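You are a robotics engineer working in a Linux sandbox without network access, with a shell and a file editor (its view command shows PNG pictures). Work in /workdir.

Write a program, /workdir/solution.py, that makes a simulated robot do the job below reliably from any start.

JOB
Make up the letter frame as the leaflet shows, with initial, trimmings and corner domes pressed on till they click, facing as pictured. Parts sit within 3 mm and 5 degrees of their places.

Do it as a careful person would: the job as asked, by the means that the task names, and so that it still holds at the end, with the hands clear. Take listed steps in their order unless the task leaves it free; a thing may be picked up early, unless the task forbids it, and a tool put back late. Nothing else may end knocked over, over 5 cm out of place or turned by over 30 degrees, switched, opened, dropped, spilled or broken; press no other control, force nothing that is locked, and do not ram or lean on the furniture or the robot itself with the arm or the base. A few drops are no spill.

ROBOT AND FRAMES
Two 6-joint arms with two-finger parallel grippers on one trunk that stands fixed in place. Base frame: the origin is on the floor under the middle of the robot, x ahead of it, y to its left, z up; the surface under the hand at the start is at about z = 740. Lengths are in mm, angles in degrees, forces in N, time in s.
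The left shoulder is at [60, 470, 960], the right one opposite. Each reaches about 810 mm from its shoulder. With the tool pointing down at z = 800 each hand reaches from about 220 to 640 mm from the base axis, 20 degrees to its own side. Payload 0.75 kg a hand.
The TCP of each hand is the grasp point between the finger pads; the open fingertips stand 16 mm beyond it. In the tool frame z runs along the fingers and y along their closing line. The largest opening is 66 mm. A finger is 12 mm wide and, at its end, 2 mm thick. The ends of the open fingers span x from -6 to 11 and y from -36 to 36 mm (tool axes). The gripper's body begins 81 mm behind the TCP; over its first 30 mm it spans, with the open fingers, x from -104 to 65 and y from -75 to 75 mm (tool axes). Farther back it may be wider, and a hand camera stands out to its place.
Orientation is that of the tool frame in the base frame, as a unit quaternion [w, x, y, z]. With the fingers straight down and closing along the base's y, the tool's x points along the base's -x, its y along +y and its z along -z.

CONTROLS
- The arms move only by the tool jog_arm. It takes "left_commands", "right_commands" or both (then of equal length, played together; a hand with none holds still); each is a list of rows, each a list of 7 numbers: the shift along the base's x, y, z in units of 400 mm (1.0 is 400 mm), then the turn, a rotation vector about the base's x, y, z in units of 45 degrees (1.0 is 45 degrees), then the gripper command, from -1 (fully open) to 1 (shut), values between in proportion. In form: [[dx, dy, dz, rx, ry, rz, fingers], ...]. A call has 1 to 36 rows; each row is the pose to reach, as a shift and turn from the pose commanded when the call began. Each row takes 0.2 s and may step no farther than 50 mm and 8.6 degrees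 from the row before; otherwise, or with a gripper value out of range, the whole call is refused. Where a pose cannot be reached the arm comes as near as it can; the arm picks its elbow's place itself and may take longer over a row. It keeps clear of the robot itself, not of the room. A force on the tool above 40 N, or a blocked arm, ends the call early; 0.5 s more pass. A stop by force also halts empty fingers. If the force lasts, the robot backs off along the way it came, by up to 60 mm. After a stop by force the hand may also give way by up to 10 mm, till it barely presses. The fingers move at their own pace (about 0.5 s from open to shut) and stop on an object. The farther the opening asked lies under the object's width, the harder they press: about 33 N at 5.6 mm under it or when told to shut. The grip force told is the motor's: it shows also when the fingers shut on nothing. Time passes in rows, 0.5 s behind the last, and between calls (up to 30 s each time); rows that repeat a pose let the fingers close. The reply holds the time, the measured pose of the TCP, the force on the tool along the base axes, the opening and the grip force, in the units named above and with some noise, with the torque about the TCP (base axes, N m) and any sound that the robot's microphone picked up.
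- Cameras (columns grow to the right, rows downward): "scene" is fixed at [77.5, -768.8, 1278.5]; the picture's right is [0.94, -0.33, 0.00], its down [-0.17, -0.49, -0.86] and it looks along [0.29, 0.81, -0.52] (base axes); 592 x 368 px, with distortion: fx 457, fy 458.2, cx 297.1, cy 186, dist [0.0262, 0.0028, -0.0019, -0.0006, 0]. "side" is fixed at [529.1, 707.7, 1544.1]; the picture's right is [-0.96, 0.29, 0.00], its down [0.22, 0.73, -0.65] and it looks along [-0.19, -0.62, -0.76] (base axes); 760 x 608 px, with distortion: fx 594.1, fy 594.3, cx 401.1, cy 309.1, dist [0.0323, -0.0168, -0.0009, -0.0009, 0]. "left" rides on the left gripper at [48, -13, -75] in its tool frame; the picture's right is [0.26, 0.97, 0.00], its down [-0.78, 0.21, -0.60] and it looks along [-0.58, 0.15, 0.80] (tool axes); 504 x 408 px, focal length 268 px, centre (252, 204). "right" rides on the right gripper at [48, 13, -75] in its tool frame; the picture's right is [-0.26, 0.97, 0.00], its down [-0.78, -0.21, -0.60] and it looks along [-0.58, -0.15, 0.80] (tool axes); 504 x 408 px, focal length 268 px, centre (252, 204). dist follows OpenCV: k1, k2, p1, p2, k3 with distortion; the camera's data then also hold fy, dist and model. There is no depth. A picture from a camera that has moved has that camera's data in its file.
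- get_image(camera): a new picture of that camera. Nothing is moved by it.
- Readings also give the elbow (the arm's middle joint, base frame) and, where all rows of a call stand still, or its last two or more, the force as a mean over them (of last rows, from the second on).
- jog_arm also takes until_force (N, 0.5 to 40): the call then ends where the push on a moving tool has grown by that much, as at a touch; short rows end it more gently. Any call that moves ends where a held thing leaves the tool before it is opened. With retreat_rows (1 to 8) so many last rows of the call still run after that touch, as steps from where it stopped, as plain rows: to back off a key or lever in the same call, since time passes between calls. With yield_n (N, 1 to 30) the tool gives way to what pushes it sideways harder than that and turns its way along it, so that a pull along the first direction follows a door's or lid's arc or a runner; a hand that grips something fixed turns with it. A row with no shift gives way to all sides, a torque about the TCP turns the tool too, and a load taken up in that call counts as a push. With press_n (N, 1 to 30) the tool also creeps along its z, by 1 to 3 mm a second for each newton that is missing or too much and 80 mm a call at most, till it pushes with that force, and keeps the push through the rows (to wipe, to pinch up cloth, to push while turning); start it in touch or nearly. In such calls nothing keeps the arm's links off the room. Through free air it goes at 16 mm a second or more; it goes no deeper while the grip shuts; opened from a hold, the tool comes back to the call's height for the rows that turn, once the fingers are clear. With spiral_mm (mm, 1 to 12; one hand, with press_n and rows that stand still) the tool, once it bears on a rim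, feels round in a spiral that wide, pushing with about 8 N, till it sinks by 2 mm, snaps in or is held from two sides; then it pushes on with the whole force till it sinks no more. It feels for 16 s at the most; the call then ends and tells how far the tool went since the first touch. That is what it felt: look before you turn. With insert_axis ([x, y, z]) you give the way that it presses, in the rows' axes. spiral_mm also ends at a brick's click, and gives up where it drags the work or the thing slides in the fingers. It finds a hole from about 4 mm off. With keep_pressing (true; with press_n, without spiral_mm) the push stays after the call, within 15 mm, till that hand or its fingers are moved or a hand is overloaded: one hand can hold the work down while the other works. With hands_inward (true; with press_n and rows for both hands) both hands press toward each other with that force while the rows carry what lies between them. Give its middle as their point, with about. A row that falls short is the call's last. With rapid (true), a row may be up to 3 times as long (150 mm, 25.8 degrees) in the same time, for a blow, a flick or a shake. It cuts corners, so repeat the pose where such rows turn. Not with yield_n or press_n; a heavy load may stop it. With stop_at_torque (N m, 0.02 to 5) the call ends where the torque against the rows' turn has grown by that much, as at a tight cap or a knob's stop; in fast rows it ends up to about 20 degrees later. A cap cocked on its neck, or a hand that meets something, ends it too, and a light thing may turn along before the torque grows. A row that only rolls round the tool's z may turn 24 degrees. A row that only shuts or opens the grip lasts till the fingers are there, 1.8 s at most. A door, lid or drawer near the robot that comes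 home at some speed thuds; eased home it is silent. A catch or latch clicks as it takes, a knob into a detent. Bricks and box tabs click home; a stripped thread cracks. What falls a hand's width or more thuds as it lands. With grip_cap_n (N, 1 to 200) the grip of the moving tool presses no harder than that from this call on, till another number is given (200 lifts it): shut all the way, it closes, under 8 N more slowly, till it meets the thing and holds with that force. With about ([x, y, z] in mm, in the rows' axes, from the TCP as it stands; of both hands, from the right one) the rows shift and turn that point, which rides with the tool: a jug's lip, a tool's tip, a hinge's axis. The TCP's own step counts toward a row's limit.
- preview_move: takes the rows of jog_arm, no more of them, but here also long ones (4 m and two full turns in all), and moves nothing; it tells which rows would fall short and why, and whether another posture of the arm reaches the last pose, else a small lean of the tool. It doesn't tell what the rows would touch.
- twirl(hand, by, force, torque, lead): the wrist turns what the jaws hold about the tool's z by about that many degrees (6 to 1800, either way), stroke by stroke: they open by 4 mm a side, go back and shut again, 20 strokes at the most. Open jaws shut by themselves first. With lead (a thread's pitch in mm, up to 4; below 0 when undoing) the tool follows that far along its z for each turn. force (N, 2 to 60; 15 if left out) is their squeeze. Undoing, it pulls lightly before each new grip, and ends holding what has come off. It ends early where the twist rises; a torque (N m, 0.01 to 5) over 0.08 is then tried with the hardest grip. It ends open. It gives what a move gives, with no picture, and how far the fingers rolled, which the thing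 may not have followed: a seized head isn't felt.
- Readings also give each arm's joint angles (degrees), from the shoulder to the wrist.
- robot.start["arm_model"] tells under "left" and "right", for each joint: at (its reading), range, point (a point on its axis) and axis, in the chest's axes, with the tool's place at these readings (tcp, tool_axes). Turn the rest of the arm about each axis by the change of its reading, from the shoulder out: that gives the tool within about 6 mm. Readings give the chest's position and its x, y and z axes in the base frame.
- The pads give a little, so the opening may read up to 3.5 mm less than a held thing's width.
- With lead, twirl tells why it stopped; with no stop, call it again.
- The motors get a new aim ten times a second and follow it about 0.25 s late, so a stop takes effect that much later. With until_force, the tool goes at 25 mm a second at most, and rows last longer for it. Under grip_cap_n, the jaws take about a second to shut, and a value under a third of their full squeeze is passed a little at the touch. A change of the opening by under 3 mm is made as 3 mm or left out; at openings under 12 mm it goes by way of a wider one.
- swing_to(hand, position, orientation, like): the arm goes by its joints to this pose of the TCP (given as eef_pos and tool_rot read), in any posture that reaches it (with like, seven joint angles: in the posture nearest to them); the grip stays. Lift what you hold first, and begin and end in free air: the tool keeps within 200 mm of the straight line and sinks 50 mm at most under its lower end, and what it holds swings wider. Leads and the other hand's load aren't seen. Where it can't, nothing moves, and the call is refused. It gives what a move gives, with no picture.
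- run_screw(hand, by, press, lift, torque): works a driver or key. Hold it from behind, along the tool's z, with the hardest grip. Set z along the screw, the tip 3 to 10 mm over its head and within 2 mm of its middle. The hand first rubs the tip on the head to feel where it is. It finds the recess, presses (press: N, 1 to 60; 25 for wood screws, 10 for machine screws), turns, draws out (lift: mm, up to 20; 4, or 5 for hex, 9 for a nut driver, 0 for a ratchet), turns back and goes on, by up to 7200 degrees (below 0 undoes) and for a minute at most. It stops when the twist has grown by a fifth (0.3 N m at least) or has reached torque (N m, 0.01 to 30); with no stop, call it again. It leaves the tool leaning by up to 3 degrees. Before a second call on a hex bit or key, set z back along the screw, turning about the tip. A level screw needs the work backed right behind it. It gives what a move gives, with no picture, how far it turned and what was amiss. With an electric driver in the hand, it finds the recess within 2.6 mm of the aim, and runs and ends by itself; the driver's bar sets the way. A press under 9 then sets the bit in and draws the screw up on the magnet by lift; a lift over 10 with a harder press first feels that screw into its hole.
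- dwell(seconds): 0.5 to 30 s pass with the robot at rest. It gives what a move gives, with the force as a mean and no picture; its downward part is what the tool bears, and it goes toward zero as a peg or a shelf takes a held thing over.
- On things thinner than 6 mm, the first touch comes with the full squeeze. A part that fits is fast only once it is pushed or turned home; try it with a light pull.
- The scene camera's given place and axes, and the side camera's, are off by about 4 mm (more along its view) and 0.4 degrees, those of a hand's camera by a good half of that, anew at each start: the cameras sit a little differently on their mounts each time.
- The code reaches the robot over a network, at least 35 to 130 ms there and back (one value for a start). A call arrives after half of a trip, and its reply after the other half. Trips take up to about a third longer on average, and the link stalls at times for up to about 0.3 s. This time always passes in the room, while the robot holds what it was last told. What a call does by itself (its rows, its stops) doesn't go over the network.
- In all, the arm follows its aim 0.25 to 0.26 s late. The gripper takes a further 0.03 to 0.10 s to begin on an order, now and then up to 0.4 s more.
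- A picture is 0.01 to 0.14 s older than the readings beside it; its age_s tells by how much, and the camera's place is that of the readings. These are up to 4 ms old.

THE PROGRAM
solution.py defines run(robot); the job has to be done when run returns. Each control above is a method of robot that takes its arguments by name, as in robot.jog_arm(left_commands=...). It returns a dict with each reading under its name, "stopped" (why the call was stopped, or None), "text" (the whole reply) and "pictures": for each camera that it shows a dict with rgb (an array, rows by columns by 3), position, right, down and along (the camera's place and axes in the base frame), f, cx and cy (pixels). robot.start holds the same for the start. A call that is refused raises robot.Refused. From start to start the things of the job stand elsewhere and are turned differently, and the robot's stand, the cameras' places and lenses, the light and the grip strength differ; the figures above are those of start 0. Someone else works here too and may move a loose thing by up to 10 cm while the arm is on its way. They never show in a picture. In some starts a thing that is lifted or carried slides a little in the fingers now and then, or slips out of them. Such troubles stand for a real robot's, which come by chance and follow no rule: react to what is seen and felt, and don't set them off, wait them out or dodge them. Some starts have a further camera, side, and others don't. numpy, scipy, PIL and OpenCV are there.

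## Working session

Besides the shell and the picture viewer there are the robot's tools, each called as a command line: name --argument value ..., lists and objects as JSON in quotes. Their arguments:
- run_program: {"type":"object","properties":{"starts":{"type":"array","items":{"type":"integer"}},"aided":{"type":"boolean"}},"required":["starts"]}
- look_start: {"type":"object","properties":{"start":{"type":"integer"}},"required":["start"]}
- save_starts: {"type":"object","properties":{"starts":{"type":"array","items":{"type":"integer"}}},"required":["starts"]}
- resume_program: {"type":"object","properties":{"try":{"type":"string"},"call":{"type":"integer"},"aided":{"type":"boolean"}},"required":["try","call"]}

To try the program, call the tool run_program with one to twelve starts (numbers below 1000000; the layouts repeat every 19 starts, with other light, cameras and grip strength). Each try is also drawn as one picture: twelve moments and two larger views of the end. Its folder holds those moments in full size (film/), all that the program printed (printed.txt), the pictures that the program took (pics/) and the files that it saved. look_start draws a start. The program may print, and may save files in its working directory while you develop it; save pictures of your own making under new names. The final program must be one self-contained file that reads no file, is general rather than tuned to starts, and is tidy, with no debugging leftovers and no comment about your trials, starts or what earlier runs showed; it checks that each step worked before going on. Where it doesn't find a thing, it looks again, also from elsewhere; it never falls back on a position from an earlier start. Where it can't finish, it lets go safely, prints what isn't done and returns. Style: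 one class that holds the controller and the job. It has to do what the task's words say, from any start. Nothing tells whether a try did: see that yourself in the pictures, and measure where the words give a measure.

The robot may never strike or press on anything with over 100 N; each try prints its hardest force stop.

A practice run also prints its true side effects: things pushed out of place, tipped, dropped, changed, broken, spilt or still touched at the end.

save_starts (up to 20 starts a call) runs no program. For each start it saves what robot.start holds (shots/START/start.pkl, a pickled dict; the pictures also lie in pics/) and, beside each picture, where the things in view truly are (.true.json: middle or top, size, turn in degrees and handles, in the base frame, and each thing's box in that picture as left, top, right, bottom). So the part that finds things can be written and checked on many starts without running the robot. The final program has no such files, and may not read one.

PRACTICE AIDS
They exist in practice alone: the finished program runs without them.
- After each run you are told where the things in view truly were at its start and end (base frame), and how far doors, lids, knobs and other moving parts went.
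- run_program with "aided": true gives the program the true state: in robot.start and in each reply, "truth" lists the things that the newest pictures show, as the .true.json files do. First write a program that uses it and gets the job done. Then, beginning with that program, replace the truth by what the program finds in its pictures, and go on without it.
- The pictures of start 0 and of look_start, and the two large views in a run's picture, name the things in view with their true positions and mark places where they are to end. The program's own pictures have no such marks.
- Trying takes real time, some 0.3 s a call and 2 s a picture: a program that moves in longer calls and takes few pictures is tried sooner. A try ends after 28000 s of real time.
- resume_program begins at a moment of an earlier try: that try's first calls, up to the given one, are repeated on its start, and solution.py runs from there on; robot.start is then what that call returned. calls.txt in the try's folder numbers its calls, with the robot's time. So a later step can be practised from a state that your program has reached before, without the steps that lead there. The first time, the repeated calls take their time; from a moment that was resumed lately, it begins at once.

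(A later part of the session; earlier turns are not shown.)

```bash
cd /workdir/src; cat a_head.py b_kit.py
```

```text
"""Makes up the rose letter frame with two soft arms and their hand cameras.

The arms are first calibrated on the pegs of the board. Each part is then found by its colour,
measured by fitting its outline, gripped, measured again in the fingers, set on its peg and
pressed home. Lengths are in mm, angles in degrees, forces in N; poses are 4 x 4 matrices.
"""
from itertools import product
from types import SimpleNamespace as Record

import cv2
import numpy as np
from scipy.optimize import least_squares
from scipy.spatial import ConvexHull
from scipy.spatial.transform import Rotation


# ---------------------------------------------------------------- geometry

def turn(axis, degrees):
    """Pose(s) turned about the x, y or z axis (0, 1, 2)."""
    angle = np.radians(degrees)
    pose = np.broadcast_to(np.eye(4), np.shape(angle) + (4, 4)).copy()
    i, j = (axis + 1) % 3, (axis + 2) % 3
    pose[..., i, i] = pose[..., j, j] = np.cos(angle)
    pose[..., j, i], pose[..., i, j] = np.sin(angle), -np.sin(angle)
    return pose


def shift(x=0., y=0., z=0.):
    """Pose(s) moved without a turn."""
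    offset = np.stack(np.broadcast_arrays(x, y, z), -1)
    pose = np.broadcast_to(np.eye(4), offset.shape[:-1] + (4, 4)).copy()
    pose[..., :3, 3] = offset
    return pose


def screw(step):
    """Pose from a shift and a rotation vector, six numbers in all."""
    pose = shift(*step[:3])
    pose[:3, :3] = cv2.Rodrigues(np.radians(np.array(step[3:], float)))[0]
    return pose


def rotation_between(start, end):
    """Rotation vector, in the outer axes, that turns one pose into the other."""
    matrix = end[..., :3, :3] @ np.swapaxes(start[..., :3, :3], -1, -2)
    return Rotation.from_matrix(matrix).as_rotvec(degrees=True)


def moved(pose, points):
    return points @ np.swapaxes(pose[..., :3, :3], -1, -2) + pose[..., None, :3, 3]


def spot_of(pose, point):
    return pose[..., :3, :3] @ np.array(point, float) + pose[..., :3, 3]


def flat(x, y, z, yaw):
    return shift(x, y, z) @ turn(2, yaw)


def yaw_of(pose):
    return np.degrees(np.arctan2(pose[..., 1, 0], pose[..., 0, 0]))


def slope_of(pose):
    return np.degrees(np.arccos(np.clip(pose[..., 2, 2], -1, 1)))


def wrapped(degrees, period=360):
    return (degrees + period / 2) % period - period / 2


inverse = np.linalg.inv
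norm = np.linalg.norm


# ---------------------------------------------------------------- the robot

HANDS = ('left', 'right')
SIDE = {'left': 1, 'right': -1}
SHOULDER = {'left': np.array([60., 470, 960]), 'right': np.array([60., -470, 960])}
JOINT_SIGNS = {'left': np.array([-1, 1, 1, -1, 1, -1]), 'right': np.ones(6)}
ELBOW_OFFSET, LINK, WRIST_TO_TCP = 59.55, 300., 199.7
STIFFNESS = np.array([6e3, 6e3, 7e3, 2e3, 2e3, 2e3])    # N mm for each degree of lag
FULL_OPENING = 66.
JOINT_CEILING = np.array([175, 69.9, 178, 175, 126, 175])
TOUCH_GIVE = .2    # how far the fingertips seem to sink into what they touch
PINCH = np.array([4., 0., 12.])    # the spot between the pads that holds a part, in tool axes
OPEN_TIPS = np.array([[3.3, 33, 16.5], [3.3, -33, 16.5]])
CAMERA_MOUNT = {hand: shift(48, -13 * SIDE[hand], -75) @ turn(2, 90 - 15 * SIDE[hand])
                @ turn(0, -36.47) for hand in HANDS}
# Spread of an arm's unknowns: each joint's offset, sag and run-out; the camera's shift and turn.
ERROR_SPREAD = np.repeat([3., 3., .6, 2.2, 5., .3], [6, 6, 12, 2, 1, 3])


def joint_frames(hand, joints):
    """Frames of the six joints and, last, of the tool."""
    waist = shift(*SHOULDER[hand]) @ turn(2, joints[..., 0])
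    upper = waist @ turn(1, joints[..., 1])
    fore = upper @ shift(ELBOW_OFFSET, 0, LINK) @ turn(1, joints[..., 2])
    roll = fore @ shift(z=LINK) @ turn(2, joints[..., 3])
    wrist = roll @ turn(1, joints[..., 4])
    spin = wrist @ turn(2, joints[..., 5])
    return waist, upper, fore, roll, wrist, spin, spin @ shift(z=WRIST_TO_TCP)


def forward(hand, joints):
    return joint_frames(hand, joints)[-1]


def jacobian(hand, joints, point=(0, 0, 0)):
    """Shift (per radian) and turn of a tool point with each joint."""
    *frames, tool = joint_frames(hand, joints)
    tip = spot_of(tool, point)
    axes = [frame[..., :3, axis] for frame, axis in zip(frames, (2, 1, 1, 2, 1, 2))]
    return np.stack([np.concatenate([np.cross(axis, tip - frame[..., :3, 3]), axis], -1)
                     for frame, axis in zip(frames, axes)], -1)


def arm_joints(hand, wrist):
    """Waist, shoulder and elbow for a place of the wrist; a stretched arm if out of reach."""
    x, y, z = np.moveaxis(wrist - SHOULDER[hand], -1, 0)
    upper, radius = np.hypot(LINK, ELBOW_OFFSET), np.hypot(x, y)
    span = np.clip(np.hypot(radius, z), 10, upper + LINK - 1e-3)
    line = np.arctan2(radius, z)
    shoulder = line - np.arccos((upper ** 2 + span ** 2 - LINK ** 2) / (2 * upper * span))
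    shoulder = shoulder - np.arctan2(ELBOW_OFFSET, LINK)
    forearm = line + np.arccos((LINK ** 2 + span ** 2 - upper ** 2) / (2 * LINK * span))
    return np.degrees(np.stack([np.arctan2(y, x), shoulder, forearm - shoulder], -1))


def backward(hand, pose):
    arm = arm_joints(hand, pose[..., :3, 3] - WRIST_TO_TCP * pose[..., :3, 2])
    rest = turn(1, -arm[..., 1] - arm[..., 2]) @ turn(2, -arm[..., 0]) @ pose
    wrist = [np.arctan2(rest[..., 1, 2], rest[..., 0, 2]), np.radians(slope_of(rest)),
             np.arctan2(rest[..., 2, 1], -rest[..., 2, 0])]
    return np.concatenate([arm, np.degrees(np.stack(wrist, -1))], -1)


def joint_error(hand, joints, errors):
    """How far the joints truly lie from their readings."""
    offset, sag, sine, cosine = errors[:24].reshape(4, 6)
    load, angles = jacobian(hand, joints)[..., 2, :] / 1000, np.radians(joints)
    return offset + sag * load + sine * np.sin(angles) + cosine * np.cos(angles)


def camera_mount(hand, errors):
    return CAMERA_MOUNT[hand] @ screw(errors[24:])


def camera_pose(hand, joints, errors):
    return forward(hand, joints + joint_error(hand, joints, errors)) @ camera_mount(hand, errors)


def play_of_joints(hand, joints):
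    """Middle and half width of the band in which friction holds a joint off its command."""
    friction = np.zeros_like(joints) + [.17, .3, .3, .22, .22, .22]
    friction[..., 1] += .0016 * abs(jacobian(hand, joints)[..., 2, 1])
    return friction * [0, -1, 0, 0, 0, 0] - [0, .45, .25, .03, .17, .03], friction


def strain(joints):
    """Cost of a posture; over 100 it is past a joint's limit or has a straight wrist."""
    value = np.concatenate([joints[..., [1]], -joints[..., [2, 4]], abs(joints[..., 3:])], -1)
    easy, limit = np.array([[54, -40, -36, 110, 105, 140], [68.5, -17, -14, 155, 121, 167]])
    share = np.maximum(value - easy, 0) / (limit - easy)
    return (2 * share ** 2 + np.where(share < 1.09, 6 * share ** 12, 100 * share)).sum(-1)


def pointing(heading, tilt):
    """Tool pose about the pinch: fingers tilted from straight down toward a heading."""
    return turn(2, heading) @ turn(1, 180 - np.asarray(tilt, float)) @ shift(*-PINCH)


def pinch_frame(tool):
    """Level axes at a tool's pinch: x along its heading, y along the fingers' closing line."""
    return flat(*spot_of(tool, PINCH), yaw_of(tool @ turn(2, 90)) - 90)


def tip_drop(tilt):
    """How far the lowest corner of the fingertips lies under the pinch."""
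    return 4.5 * np.cos(np.radians(tilt)) + np.sin(np.radians(tilt)) * np.where(tilt > 0, 4.2, -5.6)


def finger_points(opening, side):
    """Points on one finger, from its tip up to its carriage, in tool axes."""
    depths = np.array([0, 4, 9, 15, 22, 30, 42, 57.])
    blade = [(8.2 + .255 * d - across * (9.8 + .385 * d), opening / 2 + out * (1.5 + .3 * d), 16.5 - d)
             for d, across, out in product(depths, (0, .5, 1), (0, 1))]
    carriage = list(product((-10, 31.5), opening / 2 + np.array([0, 15, 30]), (-42, -62)))
    return np.array(blade + carriage) * [1, side, 1]


def hand_points(hand, opening):
    """Points on the fingers, the gripper's body, the block on its back and the camera."""
    body = [*product((-34, 34), (-75, -38, 0, 38, 75), (-81, -111)), *product((-104, -70), (-32, 32), (-95, -140))]
    camera = [(x, y - 13 * SIDE[hand], z) for x, z in ((55, -69), (65, -83), (41, -80)) for y in (-11, 0, 11)]
    return np.vstack([finger_points(opening, 1), finger_points(opening, -1), body, camera])


def stand_gap(hand, joints):
    """How far the hand, going by its readings, stays off the robot's stand."""
    x, _, z = np.moveaxis(moved(forward(hand, joints), hand_points(hand, FULL_OPENING)) - [170, 0, 830], -1, 0)
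    return np.where((x > 0) & (z > 0), np.hypot(x, z), np.maximum(x, z)).min(-1)


# ---------------------------------------------------------------- the kit
# Board axes: u to the right and v away from the robot, from the middle of its top face.
# A part's axes are those of the board once it faces as pictured, from the middle of its underside.

def circle(radius, z, u=0., v=0., count=24):
    angles = np.arange(count) * 2 * np.pi / count
    return np.c_[u + radius * np.cos(angles), v + radius * np.sin(angles), z + 0 * angles]


def lathe(*profile, u=0., v=0.):
    return np.vstack([circle(radius, z, u, v) for radius, z in profile])


def ball(radius, z, v=0.):
    return lathe(*[(radius * np.cos(a), z + radius * np.sin(a)) for a in np.radians(range(-60, 90, 20))], v=v)


def level_loop(corners, z):
    return np.c_[np.array(corners, float), np.full(len(corners), z)]


def prism(corners, low, high):
    return np.vstack([level_loop(corners, low), level_loop(corners, high)])


def oblong(left, right, half_width):
    return [(left, -half_width), (right, -half_width), (right, half_width), (left, half_width)]


def shape_of(solids, sheets=(), marks=(), tops=()):
    """Convex solids and thin sheets make up the silhouette; marks (loops) and tops (solids) lie on it."""
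    return Record(solids=list(solids), sheets=list(sheets), marks=list(marks), tops=list(tops), edges=None)


def rose_shape(radii, heights, bud):
    rim = circle(np.array(radii), np.array(heights), count=len(radii))
    return shape_of([lathe((7.5, 0), (7.5, 8)), lathe(*bud, u=-.5)], [rim])


def moulding_shape(length, lap):
    """A strip with a hole in each half-lapped end; lap gives the heights of those ends."""
    end = length / 2
    steps = np.linspace(22 - end, end - 22, 5)
    body = [prism(oblong(left, right, 11), 0, 12) for left, right in zip(steps, steps[1:])]
    laps = [prism(oblong(side * end, side * (end - 22), 11), *lap) for side in (1, -1)]
    top = end if lap[1] == 12 else end - 22
    holes = [circle(2.8, lap[1], side * (end - 11)) for side in (1, -1)]
    return shape_of(body + laps, marks=[level_loop(oblong(-top, top, 11), 12)] + holes)


LARGE_ROSE = rose_shape(
    [16.6, 15.8, 15.5, 16.3, 16.4, 16.3, 16.6, 16.6, 15, 12.8, 14.6, 15.2, 15.8, 16.1, 16.3, 16.1, 15.3, 13.8, 13.6, 15,
     16.5, 17.6, 18.4, 19, 18.7, 18, 16.1, 15.4, 15.7, 15.7, 15.5, 15.2, 15.1, 14.3, 14, 16.1, 17.2, 17.9, 17.9, 17.3],
    [13.4, 13.1, 11.8, 10.8, 10.9, 12.5, 14.4, 14.9, 13.9, 12.6, 12.4, 13.3, 13.8, 13.5, 12.9, 12.7, 12.5, 11.9, 11.3, 11.4,
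     11.5, 11.7, 12.5, 13.1, 13, 12.9, 12.4, 11.9, 12.8, 14.2, 15.1, 15.2, 15.2, 14.5, 12.3, 11.1, 12.6, 14.2, 14.4, 13.7],
    [(12, 17.3), (5, 21)])
MEDIUM_ROSE = rose_shape(
    [14.4, 15.7, 16.4, 16.4, 16, 15.6, 14.7, 14.8, 16, 16.2, 15.7, 14.7, 13.9, 13.3, 12.2, 12.9, 14.3, 15.3, 16.2, 17,
     17.1, 16.3, 14.9, 12.8, 13.4, 15.4, 16.9, 17.1, 16.6, 16.3, 16.1, 14.7, 13.9, 15.2, 16, 16.3, 16.4, 16.2, 15.2, 13.9],
    [11.1, 11.7, 12.5, 12.9, 12.9, 13, 12.5, 11.1, 11.1, 11.7, 11.9, 11.9, 11.9, 12.1, 11.8, 10.7, 10.6, 11.5, 12.5, 13.3,
     13.8, 13.8, 13.4, 12.6, 11.6, 11.4, 12.1, 12.9, 13.6, 14, 13.9, 13, 11.7, 11.9, 12.5, 12.6, 12.5, 12.3, 12, 11.6],
    [(9.3, 18), (3, 19.5)])
SMALL_ROSE = rose_shape(
    [12.2, 10.9, 12.4, 13.5, 13.9, 13.7, 13.5, 13.4, 13, 11.9, 10.5, 11.7, 13.2, 14.1, 14.3, 14, 13.4, 12.7, 11.9, 12.2,
     13.2, 13.7, 13.9, 13.8, 13.3, 12.4, 13.6, 14.1, 13.8, 13.9, 14.1, 14, 13.7, 12.3, 11.9, 12.9, 13.2, 13.3, 13.3, 13],
    [12.2, 11.8, 11.3, 11.3, 11.3, 11.6, 12.4, 13, 12.7, 11.7, 10.9, 11.1, 12, 12.9, 13.3, 13.6, 13.6, 13.6, 13.2, 12.4,
     12, 12.2, 12.5, 12.6, 12.4, 12, 11.5, 11.6, 11.6, 11.3, 11.4, 12, 12.4, 11.9, 11, 10.9, 11, 11.2, 11.6, 12],
    [(10, 15.5), (6, 18.5)])
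LEAF = np.array([(2, 5.1, 9.4), (5.6, 12.3, 10.3), (10.2, 15.3, 11.1), (16.7, 16.6, 11.9), (21.9, 17.1, 12.5),
                 (19.5, 10.3, 11.6), (16.5, 5.5, 11.4), (19.9, 4.5, 13.2)])
SPRIG = shape_of([lathe((7.4, 0), (7.4, 9)), ball(5.7, 12.2)],
                 [np.vstack([LEAF, (27.4, 0, 14.7), LEAF[::-1] * [1, -1, 1]])], tops=[ball(5.7, 12.2)])
WING, *PEARLS = [np.c_[loop, 9.8 + .32 * np.array(loop)[:, 0]] for loop in [
    [(3, 5.3), (5.3, 10.1), (9.7, 12.8), (13.7, 14.3), (17.3, 14.2), (19.3, 12.2), (19.3, 9.4), (17.6, 5.8), (13.7, 2.8),
     (8.4, -.4), (11.6, -3.8), (14.1, -7.4), (13.9, -10.6), (11.5, -12.2), (8, -11.4), (4.3, -9), (3.1, -6.1)],
    *[circle(1.1, 0, u, v)[:, :2] for u, v in ((12.4, 11.1), (15.8, 11.6), (16.3, 8), (10.9, -9))]]]
BUTTERFLY = shape_of([lathe((7.3, 0), (7.3, 9)), np.vstack([ball(2.3, 11.1, 12.5), ball(1.5, 11.1, -10.1)])],
                     [WING, WING * [-1, 1, 1]], [loop * [side, 1, 1] for loop in [WING] + PEARLS for side in (1, -1)])
BEAD_TOP = 11.8
BEAD = shape_of([lathe((8.7, 0), (8.8, 10.3), (7.6, BEAD_TOP))])
DOME = shape_of([lathe((8, 0), (8, 8), (7, 10.5), (4.1, 12.2), (1, 13))])
CARD = shape_of([prism(oblong(-29, 29, 42), 0, 4)], marks=[circle(2.4, 4, -15, v) for v in (22, -22)])
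K_ARM = np.array([(-7.4, 0), (-1.6, 0), (23.7, 34), (5, 34), (-7.4, 17)])
INITIAL = shape_of([prism(part, 0, 12) for part in (oblong(-23.7, -7.4, 34), K_ARM, K_ARM * [1, -1])])
LETTER_PRINTS = """
|                     |                     |    .....            |
|    .+++             |                     |    .###+.    .++.   |
|    .##+             |                     |     +##+      ++.   |
|    .##+             |     ......+++.      |     .##+      +.    |
|    .##+             |    ...    .+#++     |      ###.    .+     |
|    .##+             |    ..      +###.    |      +##+    +.     |
|    .##+             |            .###.    |      +##+   .+      |
|    .##+             |            .###.    |      .###.  +.      |
|    .##+     .+..    |            .###.    |      .###. .+       |
|    .##+     .+.     |            .###.    |       +##+ ..       |
|    .##+     ..      |      ......+###.    |       .###++        |
|    .##+    ..       |    .+++.   .###.    |       .+###.        |
|    .##+   ..        |   .##+.    .###.    |        +##+         |
|    .##+  .++        |   +##+     .###.    |        .##.         |
|    .##+..+##.       |  .###+     .###+    |         #+          |
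|    .###+..##+.      |  .###+     .###+    |         +.          |
|    .##+.  .##+      |  .###+     .###+    |        ..           |
|    .+#+    +##.     |   +###.    .###+    |        +.           |
|    .##+    .##+     |   .+##+.....+##+.   |  .    ..            |
|    .##+     +##+    |    ..++..   .....   |  +.  ..             |
|    .+#+.    +##+.   |                     |  .+++.              |
|     ....    .....   |                     |                     |
|                     |                     |                     |"""    # in cells of 0.5 mm
LETTERS = {letter: np.float32([[' .+#'.index(cell) for cell in row.split('|')[column]]
                               for row in LETTER_PRINTS.splitlines()[1:]]) for column, letter in enumerate('kay', 1)}


def kind_of(name, shape, tint, leeway, grips, **traits):
    """A sort of part. A grip is a spot (u, v), its width, its headings, its tilts and a toll.

    The tint is its colour against the board's green, within a leeway. It looks the same after a
    turn by its period and is widest at the height of its girth. It is gripped with the fingertips so
    far over its underside (clearance), at one of its rolls and with at most this squeeze, may swivel
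    so far in that grip, and is pressed at one of its crowns. The pegs that take it stand so high; it
    may go on to them leaning about the x axis of its hinge. Holes are given where there are two.
    """
    corners = np.vstack(shape.solids + shape.sheets)
    usual = dict(period=360, clearance=2., squeeze=22, swivel=3, clicks=True, peg=7, letter=None, leans=[0],
                 hinge=np.eye(4), crowns=[(0, 0, corners[:, 2].max())], size=2 * norm(corners[:, :2], axis=1).max(),
                 girth=0, rolls=[0], holes=[])
    return Record(name=name, shape=shape, corners=corners, tint=np.array(tint), leeway=np.array(leeway),
                  grips=grips, **{**usual, **traits})


ALL_ROUND, TILTS = range(0, 360, 10), range(-25, 66, 5)


def round_kind(name, shape, width, tint, leeway, **traits):
    return kind_of(name, shape, tint, leeway, [((0, 0), width, ALL_ROUND, TILTS, 0)], **traits)


def moulding_kind(name, length, lap):
    grips = [((share * length, 0), 21.5, (0, 180), TILTS, 0) for share in (-.38, -.3, -.2, -.1, 0, .1, .2, .3, .38)]
    return kind_of(name, moulding_shape(length, lap), (.115, .57, .03), (.035, .045, .4), grips,
                   period=180, squeeze=30, clicks=False, peg=19 - lap[0], leans=range(-28, 29, 4),
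                   hinge=shift(z=lap[0]), crowns=[(side * (length / 2 - 30), 0, 12) for side in (1, -1)],
                   holes=[(side * (length / 2 - 11), 0, lap[0]) for side in (1, -1)])


KINDS = {kind.name: kind for kind in [
    kind_of('card', CARD, (.615, -.335, -.15), (.08, .15, .35),
            [((0, v), 57.5, (90, 270), TILTS, 0) for v in range(-30, 31, 15)], clearance=-1., squeeze=12, clicks=False,
            peg=11, leans=range(0, 13, 4), hinge=flat(-15, 0, 0, -90), crowns=[(-15, 10, 4), (-15, -10, 4)],
            rolls=range(-8, 9, 4), holes=[(-15, 22, 0), (-15, -22, 0)]),
    kind_of('initial', INITIAL, (.53, .215, -.54), (.12, .1, .35), 
            [((-10.5, 0), 25.5, (90, 270), TILTS, 0), ((-8.5, 22.6), 38, (53, 233), TILTS, 3),
             ((-8.5, -22.6), 38, (127, 307), TILTS, 3)], squeeze=30, crowns=[(-15, 0, 12)]),
    moulding_kind('long moulding', 230, (0, 6)),
    moulding_kind('short moulding', 180, (6, 12)),
    kind_of('butterfly', BUTTERFLY, (.71, -.39, -.5), (.1, .25, .35),
            [((0, 1.5), 25.5, (0, 180), TILTS, 0), ((0, 1.5), 37, (90, 270), TILTS, 2),
             ((2.5, 1), 38, (130, 310), TILTS, 12), ((-2.5, 1), 38, (50, 230), TILTS, 12)],
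            crowns=[(0, 0, 13)], girth=11),
    kind_of('leaf sprig', SPRIG, (-.075, -.105, -.31), (.05, .08, .3),
            [(spot_of(turn(2, heading), (-4 - abs(heading) / 20, 0, 0))[:2], 14, [heading], tilts, toll + (heading / 6) ** 2)
             for heading in range(-20, 21, 5) for tilts, toll in ((range(10, 41, 5), 0), ((0, 45, 50), 6))],
            clearance=1., swivel=.01),
    round_kind('small rose', SMALL_ROSE, 21.5, (-.28, .445, -.67), (.15, .08, .5), girth=11),
    round_kind('medium rose', MEDIUM_ROSE, 23.5, (.6, .575, -.6), (.17, .08, .5), girth=11),
    round_kind('large rose', LARGE_ROSE, 27, (.28, .24, -.25), (.07, .12, .4), girth=11),
    round_kind('blue bead', BEAD, 17, (-.085, .735, -.08), (.08, .08, .35), squeeze=30, swivel=.01, letter='y'),
    round_kind('white bead', BEAD, 17, (.2, .475, .22), (.06, .08, .25), squeeze=30, swivel=.01, letter='a'),
    round_kind('yellow bead', BEAD, 17, (.33, -.05, .04), (.09, .3, .2), squeeze=30, swivel=.01, letter='k'),
    round_kind('corner dome', DOME, 15, (.45, -.25, -.62), (.1, .25, .4), squeeze=30, swivel=.01, period=0,
               leans=(0, 5, 10))]}

# The leaflet's steps: each part's place (u, v, height, turn) on the board.
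STEPS = [('card', 0, 18, 0, 0), ('initial', 0, 18, 4, 0),
         ('yellow bead', -30, -47, 0, 0), ('white bead', 0, -47, 0, 0), ('blue bead', 30, -47, 0, 0),
         ('large rose', 67, 43, 0, 0), ('small rose', 50, 8, 0, 0), ('medium rose', 74, -19, 0, 0),
         ('small rose', -52, -4, 0, 0), ('large rose', -67, -43, 0, 0),
         ('butterfly', -62, 40, 0, 0), ('leaf sprig', 59, -50, 0, 0),
         ('long moulding', 0, 79, 0, 0), ('long moulding', 0, -79, 0, 0),
         ('short moulding', -104, 0, 0, 90), ('short moulding', 104, 0, 0, 90),
         *[('corner dome', u, v, 12, 0) for v in (79, -79) for u in (-104, 104)]]
TABLE_TOP, TRAY_FLOOR, BOARD_TOP, RISER_TOP = 740., 744., 748., 750.
BOARD_SIZE = (230, 180)
PEGS = np.array([(u, v, 4) for _, u, v, _, _ in STEPS[2:12]] + [(-15, 40, 5.9), (-15, -4, 5.9)])    # their middles
PINS = [(u, v) for _, u, v, _, _ in STEPS[-4:]]
TRAY = kind_of('tray', shape_of([prism(oblong(-115, 115, 125), 0, 0)]), (.245, .585, -.76), (.05, .06, .35), [],
               period=180)
TRAY_RIM = shape_of([prism(oblong(-126, 126, 136), 0, 9)])
RISER = shape_of([prism(oblong(-20, 20, 32), -10, -2)])
TABLE = shape_of([prism([(-425, -245), (600, -245), (600, 240), (-425, 240)], -48, -8)])
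BOARD = shape_of([prism(oblong(-115, 115, 90), -8, 0)])
HOLDERS = shape_of([prism(np.sign(pin) * np.array(oblong(88, 134, 23)) + [0, 1.08 * pin[1]], -8, -1) for pin in PINS])
PIN_IN_HOLE = shape_of([lathe((3.2, 0), (3.2, .05)), lathe((2.5, 0), (2.5, 6), (1.5, 7))])
BACKGROUNDS = np.array([(0, 0, 0), (.165, .505, -.15), TRAY.tint])    # tints of board, table and tray
CARRY_HEIGHT = 44    # over the board; clears everything that lies on the table
MAP_CORNER, MAP_SIZE = np.array([150., -700.]), np.array([640, 1400])


def peg_shape(u, v, height, radius=2.):
    return shape_of([lathe((radius, 0), (radius, height - radius), (.3 * radius, height), u=u, v=v)])


def joined(shapes, poses):
    return shape_of(*[[moved(pose, piece) for shape, pose in zip(shapes, poses) for piece in getattr(shape, sort)]
                      for sort in ('solids', 'sheets', 'marks', 'tops')])


NEARBY = shift([0, 1.5, -1.5, 0, 0], [0, 0, 0, 1.5, -1.5])    # where a fit is started from
PRESS_OFFSETS = [(0, 0), (1.7, 0), (-1.7, 0), (.5, 1.7), (.5, -1.7)]    # along and across the hand's heading


def likeliest_entry(misses):
    """The offset at which to try a peg next, given where the part bore on it and whether it began to sink there."""
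    offsets = np.array(list(product(np.arange(-5, 5.1, .5), repeat=2)))
    odds = (1 + (norm(offsets, axis=1) / 2.8) ** 2) ** -3
    for spot, caught in misses:
        distance = norm(offsets - spot, axis=1)
        near = np.exp(-(distance / 2.1) ** 4)
        odds *= (1 - .8 * np.exp(-(distance / 1.2) ** 4)) * (.15 + (near if caught else 1 - near))
    return offsets[np.argmax(np.exp(-norm(offsets[:, None] - offsets, axis=-1) ** 2) @ odds)]
```

```bash
cd /workdir/src; cat d_motion.py
```

```text
class FrameMaker:
    """Drives both arms, keeps track of the parts and does the job."""

    TRIES = 12    # picks for one step

    def __init__(self, robot):
        self.robot = robot
        self.now = robot.start
        self.errors = {hand: np.zeros(30) for hand in HANDS}
        self.aim = {hand: self.readings(hand) for hand in HANDS}
        self.drag = {hand: np.zeros(6) for hand in HANDS}
        self.opening = {hand: FULL_OPENING for hand in HANDS}
        self.green = {hand: None for hand in HANDS}
        self.open_view = {}
        self.active = None
        self.board = flat(500, 0, BOARD_TOP, -90)
        self.tray = self.riser = None
        self.right_limit = -np.inf
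        self.sightings = []
        self.fingertips = {}
        self.parts = [Record(kind=KINDS[name], pose=None, done=False, suspect=name == 'card', askew=False,
                             regrips=0, bad_grips=[]) for name, *_ in STEPS]
        self.doubts = []
        self.surveys = 0
        self.held = None
        self.clicks = 0

    # ------------------------------------------------------------ moving the arms

    def readings(self, hand):
        """The joint angles, sharpened with the reading of the tool's pose."""
        joints = np.array(self.now[f'{hand}_joint angles'])[[0, 1, 3, 4, 5, 6]] * JOINT_SIGNS[hand]
        read = shift(*self.now[f'{hand}_eef_pos'])
        read[:3, :3] = Rotation.from_quat(np.roll(self.now[f'{hand}_tool_rot'], -1)).as_matrix()
        pose, rates = forward(hand, joints), jacobian(hand, joints)
        rows = np.vstack([np.radians(rates[:3]) / .07, rates[3:] / .08, np.eye(6) / .05])
        gaps = np.r_[(read - pose)[:3, 3] / .07, rotation_between(pose, read) / .08, np.zeros(6)]
        return joints + np.linalg.lstsq(rows, gaps, rcond=None)[0]

    def tool(self, hand, joints=None):
        """Where the tool truly is now, or would be at these readings."""
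        joints = self.readings(hand) if joints is None else joints
        return forward(hand, joints + joint_error(hand, joints, self.errors[hand]))

    def joints_for(self, hand, pose):
        """The readings at which the tool truly has this pose."""
        joints, errors = backward(hand, pose), self.errors[hand]
        return joints - joint_error(hand, joints - joint_error(hand, joints, errors), errors)

    def note(self, reply):
        self.now = reply
        heard = ' '.join(line for line in reply['text'].splitlines() if line.startswith('heard'))
        self.clicks += 'snap' in heard or 'click' in heard

    def swing(self, hand, joints):
        """Sets the command outright; rows can only move it from where it stands."""
        pose = forward(hand, joints)
        quaternion = np.roll(Rotation.from_matrix(pose[:3, :3]).as_quat(), 1)
        like = np.insert(joints * JOINT_SIGNS[hand], 2, 0)
        self.note(self.robot.swing_to(hand=hand, position=pose[:3, 3].tolist(),
                                      orientation=quaternion.tolist(), like=like.tolist()))
        self.aim[hand] = np.array(joints, float)

    def play(self, hand, path, opening=None, **options):
        """Commands the joints along a path; raises if the robot stops on the way."""
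        if opening is not None:
            self.opening[hand] = float(np.clip(opening, 0, FULL_OPENING))
        steps, last = [], self.aim[hand]
        for joints in np.minimum(path, JOINT_CEILING):
            before, after = forward(hand, last), forward(hand, joints)
            count = int(max(norm((after - before)[:3, 3]) / 40, norm(rotation_between(before, after)) / 7,
                            abs(joints - last).max() / 7)) + 1
            steps.extend(np.linspace(last, joints, count + 1)[1:])
            last = joints
        for first in range(0, len(steps), 36):
            chunk = np.array(steps[first:first + 36])
            origin, poses = forward(hand, self.aim[hand]), forward(hand, chunk)
            rows = np.c_[(poses - origin)[:, :3, 3] / 400, rotation_between(origin, poses) / 45,
                         np.full(len(chunk), 1 - 2 * self.opening[hand] / FULL_OPENING)]
            self.note(self.robot.jog_arm(**{f'{hand}_commands': rows.tolist()}, **options))
            self.aim[hand] = chunk[-1]
            if self.now['stopped']:
                self.aim[hand] = self.readings(hand)
                raise InterruptedError(f"the {hand} arm was stopped: {self.now['stopped']}")

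    def set_fingers(self, hand, opening, **options):
        self.play(hand, [self.aim[hand]] * 6, opening, **options)

    def floor_for_travel(self, points):
        """Least height for a travelling hand: over the table, the robot's stand and the next kit."""
        stand = np.clip(2 * (215 - points[..., 0]), 0, 65)
        neighbour = np.clip(2 * (self.right_limit + 25 - points[..., 1]), 0, 50)
        return self.board[2, 3] + CARRY_HEIGHT + np.maximum(stand, neighbour)

    def past_leaflet(self, points):
        """How far points lie beyond a plane in front of the leaflet, which leans back."""
        return points[..., 0] - self.board[0, 3] - 115 - .47 * (points[..., 2] - self.board[2, 3] + 8)

    def travel(self, hand, pose, opening=None):
        """Goes by the joints to a pose in free air, lifted and drawn back wherever it must be."""
        if self.active not in (None, hand):
            self.park(self.active)
        self.active = hand
        start, end = self.readings(hand), self.joints_for(hand, pose)
        path = np.linspace(start, end, int(abs(end - start).max() / 3.5) + 2)
        points = hand_points(hand, FULL_OPENING)
        if self.held and self.held.hand == hand:
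            points = np.vstack([points, moved(self.held.pose, self.held.part.kind.corners)])
        for _ in range(3):
            world = moved(self.tool(hand, path), points)
            detour = np.c_[-np.maximum(self.past_leaflet(world).max(1), 0), np.zeros(len(path)),
                           np.maximum((self.floor_for_travel(world) - world[..., 2]).max(1), 0)]
            path[:, :3] = arm_joints(hand, joint_frames(hand, path)[4][:, :3, 3] + detour)
        path = np.vstack([path, end, end])
        self.play(hand, path + play_of_joints(hand, path)[0], opening)
        middle, width = play_of_joints(hand, end)
        if (abs(self.readings(hand) - end) > width + 1).any():
            self.swing(hand, end + middle)

    def glide(self, hand, pose, step=15, opening=None):
        """Goes straight to a pose nearby, leading each joint by its friction."""
        start, joints = self.tool(hand), self.readings(hand)
        offset, rotation = (pose - start)[:3, 3], rotation_between(start, pose)
        count = int(max(norm(offset) / step, norm(rotation) / 5)) + 1
        path = []
        for share in np.arange(1, count + 1) / count:
            between = screw(np.r_[0, 0, 0, rotation * share]) @ start
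            between[:3, 3] = start[:3, 3] + offset * share
            target = self.joints_for(hand, between)
            self.drag[hand] = np.clip((target - joints) * count / .1, -1, 1)
            middle, width = play_of_joints(hand, target)
            lead = middle + self.drag[hand] * width
            path += [target + lead] if path else [joints + lead, target + lead]
            joints = target
        self.play(hand, path + path[-1:], opening)

    def rise(self, hand, height, step=8):
        self.glide(hand, shift(z=height) @ self.tool(hand), step)

    def nudge(self, hand, step):
        """Turns joints by a small step, first taking up the friction of those that reverse."""
        drag, width = np.sign(step), play_of_joints(hand, self.aim[hand])[1]
        self.play(hand, [self.aim[hand] + step + (drag - self.drag[hand]) * width] * 2)
        self.drag[hand] = drag

    def settle(self, hand, point, goal, tolerance, headroom=0):
        """Brings a tool point to a goal or, with headroom, on to the shoulder's arc above it."""
        start = self.aim[hand]
        for tries in range(16):
            rates = np.radians(jacobian(hand, self.readings(hand), point)[:3, :3])
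            level = rates - np.outer(rates[:, 1], rates[2] / rates[2, 1])
            gap = goal - spot_of(self.tool(hand), point)
            aside = norm(gap - rates[:, 1] * gap[2] / rates[2, 1])
            slack = 1 + tries / 8
            there = aside < slack * tolerance and (headroom or abs(gap[2]) < slack * .7)
            if there or abs(self.aim[hand] - start).max() > 4:
                break
            step = np.clip(np.linalg.solve(rates, gap), -2, 2)
            step[norm(level * step, axis=0) < .6 * tolerance] = 0
            climb = gap[2] - rates[2, 2] * step[2]
            if headroom:
                climb = climb + headroom + 1.5 if -climb < headroom else 0
            step[1] = climb / rates[2, 1] if abs(climb) > .5 else 0
            self.nudge(hand, np.r_[.85 * step, 0, 0, 0])

    def lower_onto(self, hand, pose, point):
        """Brings the tool down to a pose with one of its points exactly in place; the shoulder goes last."""
        goal = spot_of(pose, point)
        outward = (goal - SHOULDER[hand])[:2]
        self.glide(hand, shift(z=9) @ pose, 8)
        self.glide(hand, shift(*1.5 * outward / norm(outward), 5) @ pose, 4)
        self.settle(hand, point, goal, .4, headroom=2)
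        rate = np.radians(jacobian(hand, self.readings(hand), point)[2, 1])
        self.nudge(hand, np.array([0, (goal - spot_of(self.tool(hand), point))[2] / rate, 0, 0, 0, 0]))

    def bear_down(self, hand, point, forces, floor, pivots=()):
        """Pushes a tool point straight down with each force in turn, following what gives way.

        A force is given with the height that the point must have come under before it is used.
        If it sticks half-way, the tool sways about each pivot in turn, for a second hole to find its
        peg. Ends at a click or at the floor, eases off, and gives the height that was reached.
        """
        rest, clicks, top = self.aim[hand], self.clicks, spot_of(self.tool(hand), point)[2]
        rates = jacobian(hand, self.readings(hand), point)
        down = np.degrees(np.linalg.solve(rates, [0, 0, -1, 0, 0, 0]))
        lead = (np.clip(down / .02, -1, 1) - self.drag[hand]) * play_of_joints(hand, rest)[1]

        def command(force):
            sunk = max(top - height, 0)
            return rest + down * sunk + lead * min(sunk / 3, 1) - force * rates[2] / STIFFNESS

        def push(force):
            nonlocal height
            moving = True
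            while moving and self.clicks == clicks and height > floor and self.now[f'{hand}_ft_force'][2] < 35:
                self.play(hand, [command(force)] * 2)
                before, height = height, spot_of(self.tool(hand), point)[2]
                moving = before - height > .6

        height = top
        for force, entry in forces:
            if height < entry:
                push(force)
        for pivot, angle in product(pivots, (2, -2, 3.5, -3.5)):
            if floor + 2.5 < height < top - 3.5:
                spin = np.linalg.solve(jacobian(hand, self.readings(hand), pivot), [0, 0, 0, 0, 0, 1])
                self.play(hand, command(6) + np.outer(angle * np.sin(np.linspace(0, np.pi, 14)), spin))
                push(6)
                self.trace('swayed', angle, height - floor)
        self.play(hand, [command(0), command(-4)])
        return height

    def park(self, hand):
        self.travel(hand, shift(290, 400 * SIDE[hand], 900) @ pointing(-10 * SIDE[hand], 0))
        self.active = None

    def look(self, hand):
        """A picture from the hand's camera, taken once the arm has come to rest."""
        for _ in range(8):
            before = self.readings(hand)
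            self.note(self.robot.dwell(seconds=.5))
            if abs(self.readings(hand) - before).max() < .15:
                break
        picture = self.robot.get_image(camera=hand)['pictures'][hand]
        mount = camera_mount(hand, self.errors[hand])
        view = make_view(picture, self.tool(hand) @ mount, mount, self.now[f'{hand}_gripper_width'])
        view.green = self.green[hand]
        return view

    # ------------------------------------------------------------ calibration

    def find_board(self):
        """Finds the board roughly, with a fixed camera or else from above with a hand."""
        found = []
        for camera in self.robot.start['pictures']:
            if camera not in HANDS:
                found.append(board_in(make_view(self.robot.get_image(camera=camera)['pictures'][camera])))
        for hand, x in product(HANDS, (440, 360, 500)):
            if found and min(misfit for misfit, _ in found) < .3:
                break
            self.travel(hand, shift(x, 100 * SIDE[hand], 950) @ pointing(-45 * SIDE[hand], 0))
            found.append(board_in(self.look(hand)))
            self.park(hand)
        misfit, board = min(found, key=lambda pair: pair[0])
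        if misfit > 1:
            raise RuntimeError('the board was not found')
        self.board = board

    def calibration_poses(self, hand, view):
        """Poses that show many pegs, each as unlike those before it as can be; the highest first."""
        x, y, z, heading, tilt = np.array(list(product(
            range(-150, 31, 45), range(-60, 151, 42), (55, 100), range(-180, 180, 20), (0, 20, 40)))).T
        middle = self.board[:3, 3]
        poses = shift(middle[0] + x, middle[1] + y * SIDE[hand], middle[2] + z) @ pointing(heading, tilt)
        joints = backward(hand, poses)
        world = moved(poses, hand_points(hand, FULL_OPENING))
        free = (self.past_leaflet(world).max(1) < -20) & (world[..., 2] > self.floor_for_travel(world)).all(1)
        cameras = Record(**{**vars(view), 'pose': poses @ CAMERA_MOUNT[hand]})
        pegs = moved(self.board, PEGS)
        rays = cameras.pose[:, None, :3, 3] - pegs
        shown = sample(cv2.erode(view.clear, np.ones((15, 15))), project(cameras, pegs)) > 0
        shown = (shown & (rays[..., 2] > .42 * norm(rays, axis=-1))).sum(1)
        usable = free & (strain(joints) < 2) & (shown >= 7)
        poses, joints = poses[usable], joints[usable] * [2, 2, 1, .7, 1, .7]
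        chosen = np.argmax((shown + z / 20 - tilt / 10)[usable])
        distance = np.full(len(poses), np.inf)
        while distance[chosen] > 0:
            yield poses[chosen]
            distance = np.minimum(distance, norm(joints - joints[chosen], axis=1))
            chosen = distance.argmax()

    def calibrate(self, hand):
        """Learns an arm's joint errors and its camera's mount from pictures of the pegs."""
        self.open_view[hand], good, greens, views = self.look(hand), 0, [], []
        for tries, pose in enumerate(self.calibration_poses(hand, self.open_view[hand])):
            if good >= 12 or tries >= 26:
                break
            self.travel(hand, pose)
            view = self.look(hand)
            views.append(view)
            numbers, pixels = match_pegs(view, self.board, 60 if good < 3 else 25)
            if len(set(numbers)) >= (5 if good else 7):
                self.sightings.append(Record(hand=hand, joints=self.readings(hand), numbers=numbers,
                                             pixels=pixels, focal=view.focal, centre=view.centre))
                self.adjust_calibration()
                good = sum(seen.hand == hand for seen in self.sightings)
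                felt = project(view, moved(self.board, np.vstack([circle(30, 0), circle(60, 0)])))
                greens.extend(sample(view.image, felt)[sample(view.clear, felt) > 0])
        if good < 6:
            raise RuntimeError(f'the {hand} camera does not make out the pegs')
        self.green[hand] = np.median(greens, 0)
        for _ in range(2):
            self.fingertips[hand] = Record(pixels=fingertips_in(views, camera_mount(hand, self.errors[hand])),
                                           focal=view.focal, centre=view.centre)
            self.adjust_calibration()

    def adjust_calibration(self):
        """Fits both arms and the board to all sightings; drops one that doesn't agree."""
        x, y, z = self.board[:3, 3]
        start = np.r_[self.errors['left'], self.errors['right'], x, y, z, yaw_of(self.board)]

        def misses(values):
            pegs, result = moved(flat(*values[60:]), PEGS), {}
            for hand, errors in zip(HANDS, values[:60].reshape(2, 30)):
                own = [index for index, seen in enumerate(self.sightings) if seen.hand == hand]
                joints = np.reshape([self.sightings[index].joints for index in own], (-1, 6))
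                for index, pose in zip(own, camera_pose(hand, joints, errors)):
                    seen = self.sightings[index]
                    result[index] = project(Record(pose=pose, **vars(seen)), pegs[seen.numbers]) - seen.pixels
            return [result[index].ravel() for index in sorted(result)]

        def residuals(values, softness):
            miss = np.concatenate(misses(values)) / .35
            errors = dict(zip(HANDS, values[:60].reshape(2, 30)))
            tips = [project(Record(pose=camera_mount(hand, errors[hand]), **vars(seen)), OPEN_TIPS) - seen.pixels
                    for hand, seen in self.fingertips.items()]
            return np.r_[miss / (1 + softness * miss ** 2) ** .25, np.ravel(tips) / .25,
                         values[:60] / np.tile(ERROR_SPREAD, 2), (values[62] - BOARD_TOP) / .3]

        values = least_squares(residuals, start, args=(0,), max_nfev=6).x
        values = least_squares(residuals, values, args=(.25,), max_nfev=12).x
        misfits = [np.percentile(abs(miss), 70) for miss in misses(values)]
        if max(misfits) > 2.5:
            del self.sightings[int(np.argmax(misfits))]
            values = least_squares(residuals, start, args=(.25,)).x if self.sightings else start
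        self.errors = dict(zip(HANDS, values[:60].reshape(2, 30)))
        self.board = flat(*values[60:])

    def prepare(self):
        for hand in HANDS:
            pose = shift(290, 400 * SIDE[hand], 940) @ pointing(-10 * SIDE[hand], 0)
            self.swing(hand, backward(hand, pose))
        self.find_board()
        for hand in HANDS:
            self.calibrate(hand)
```

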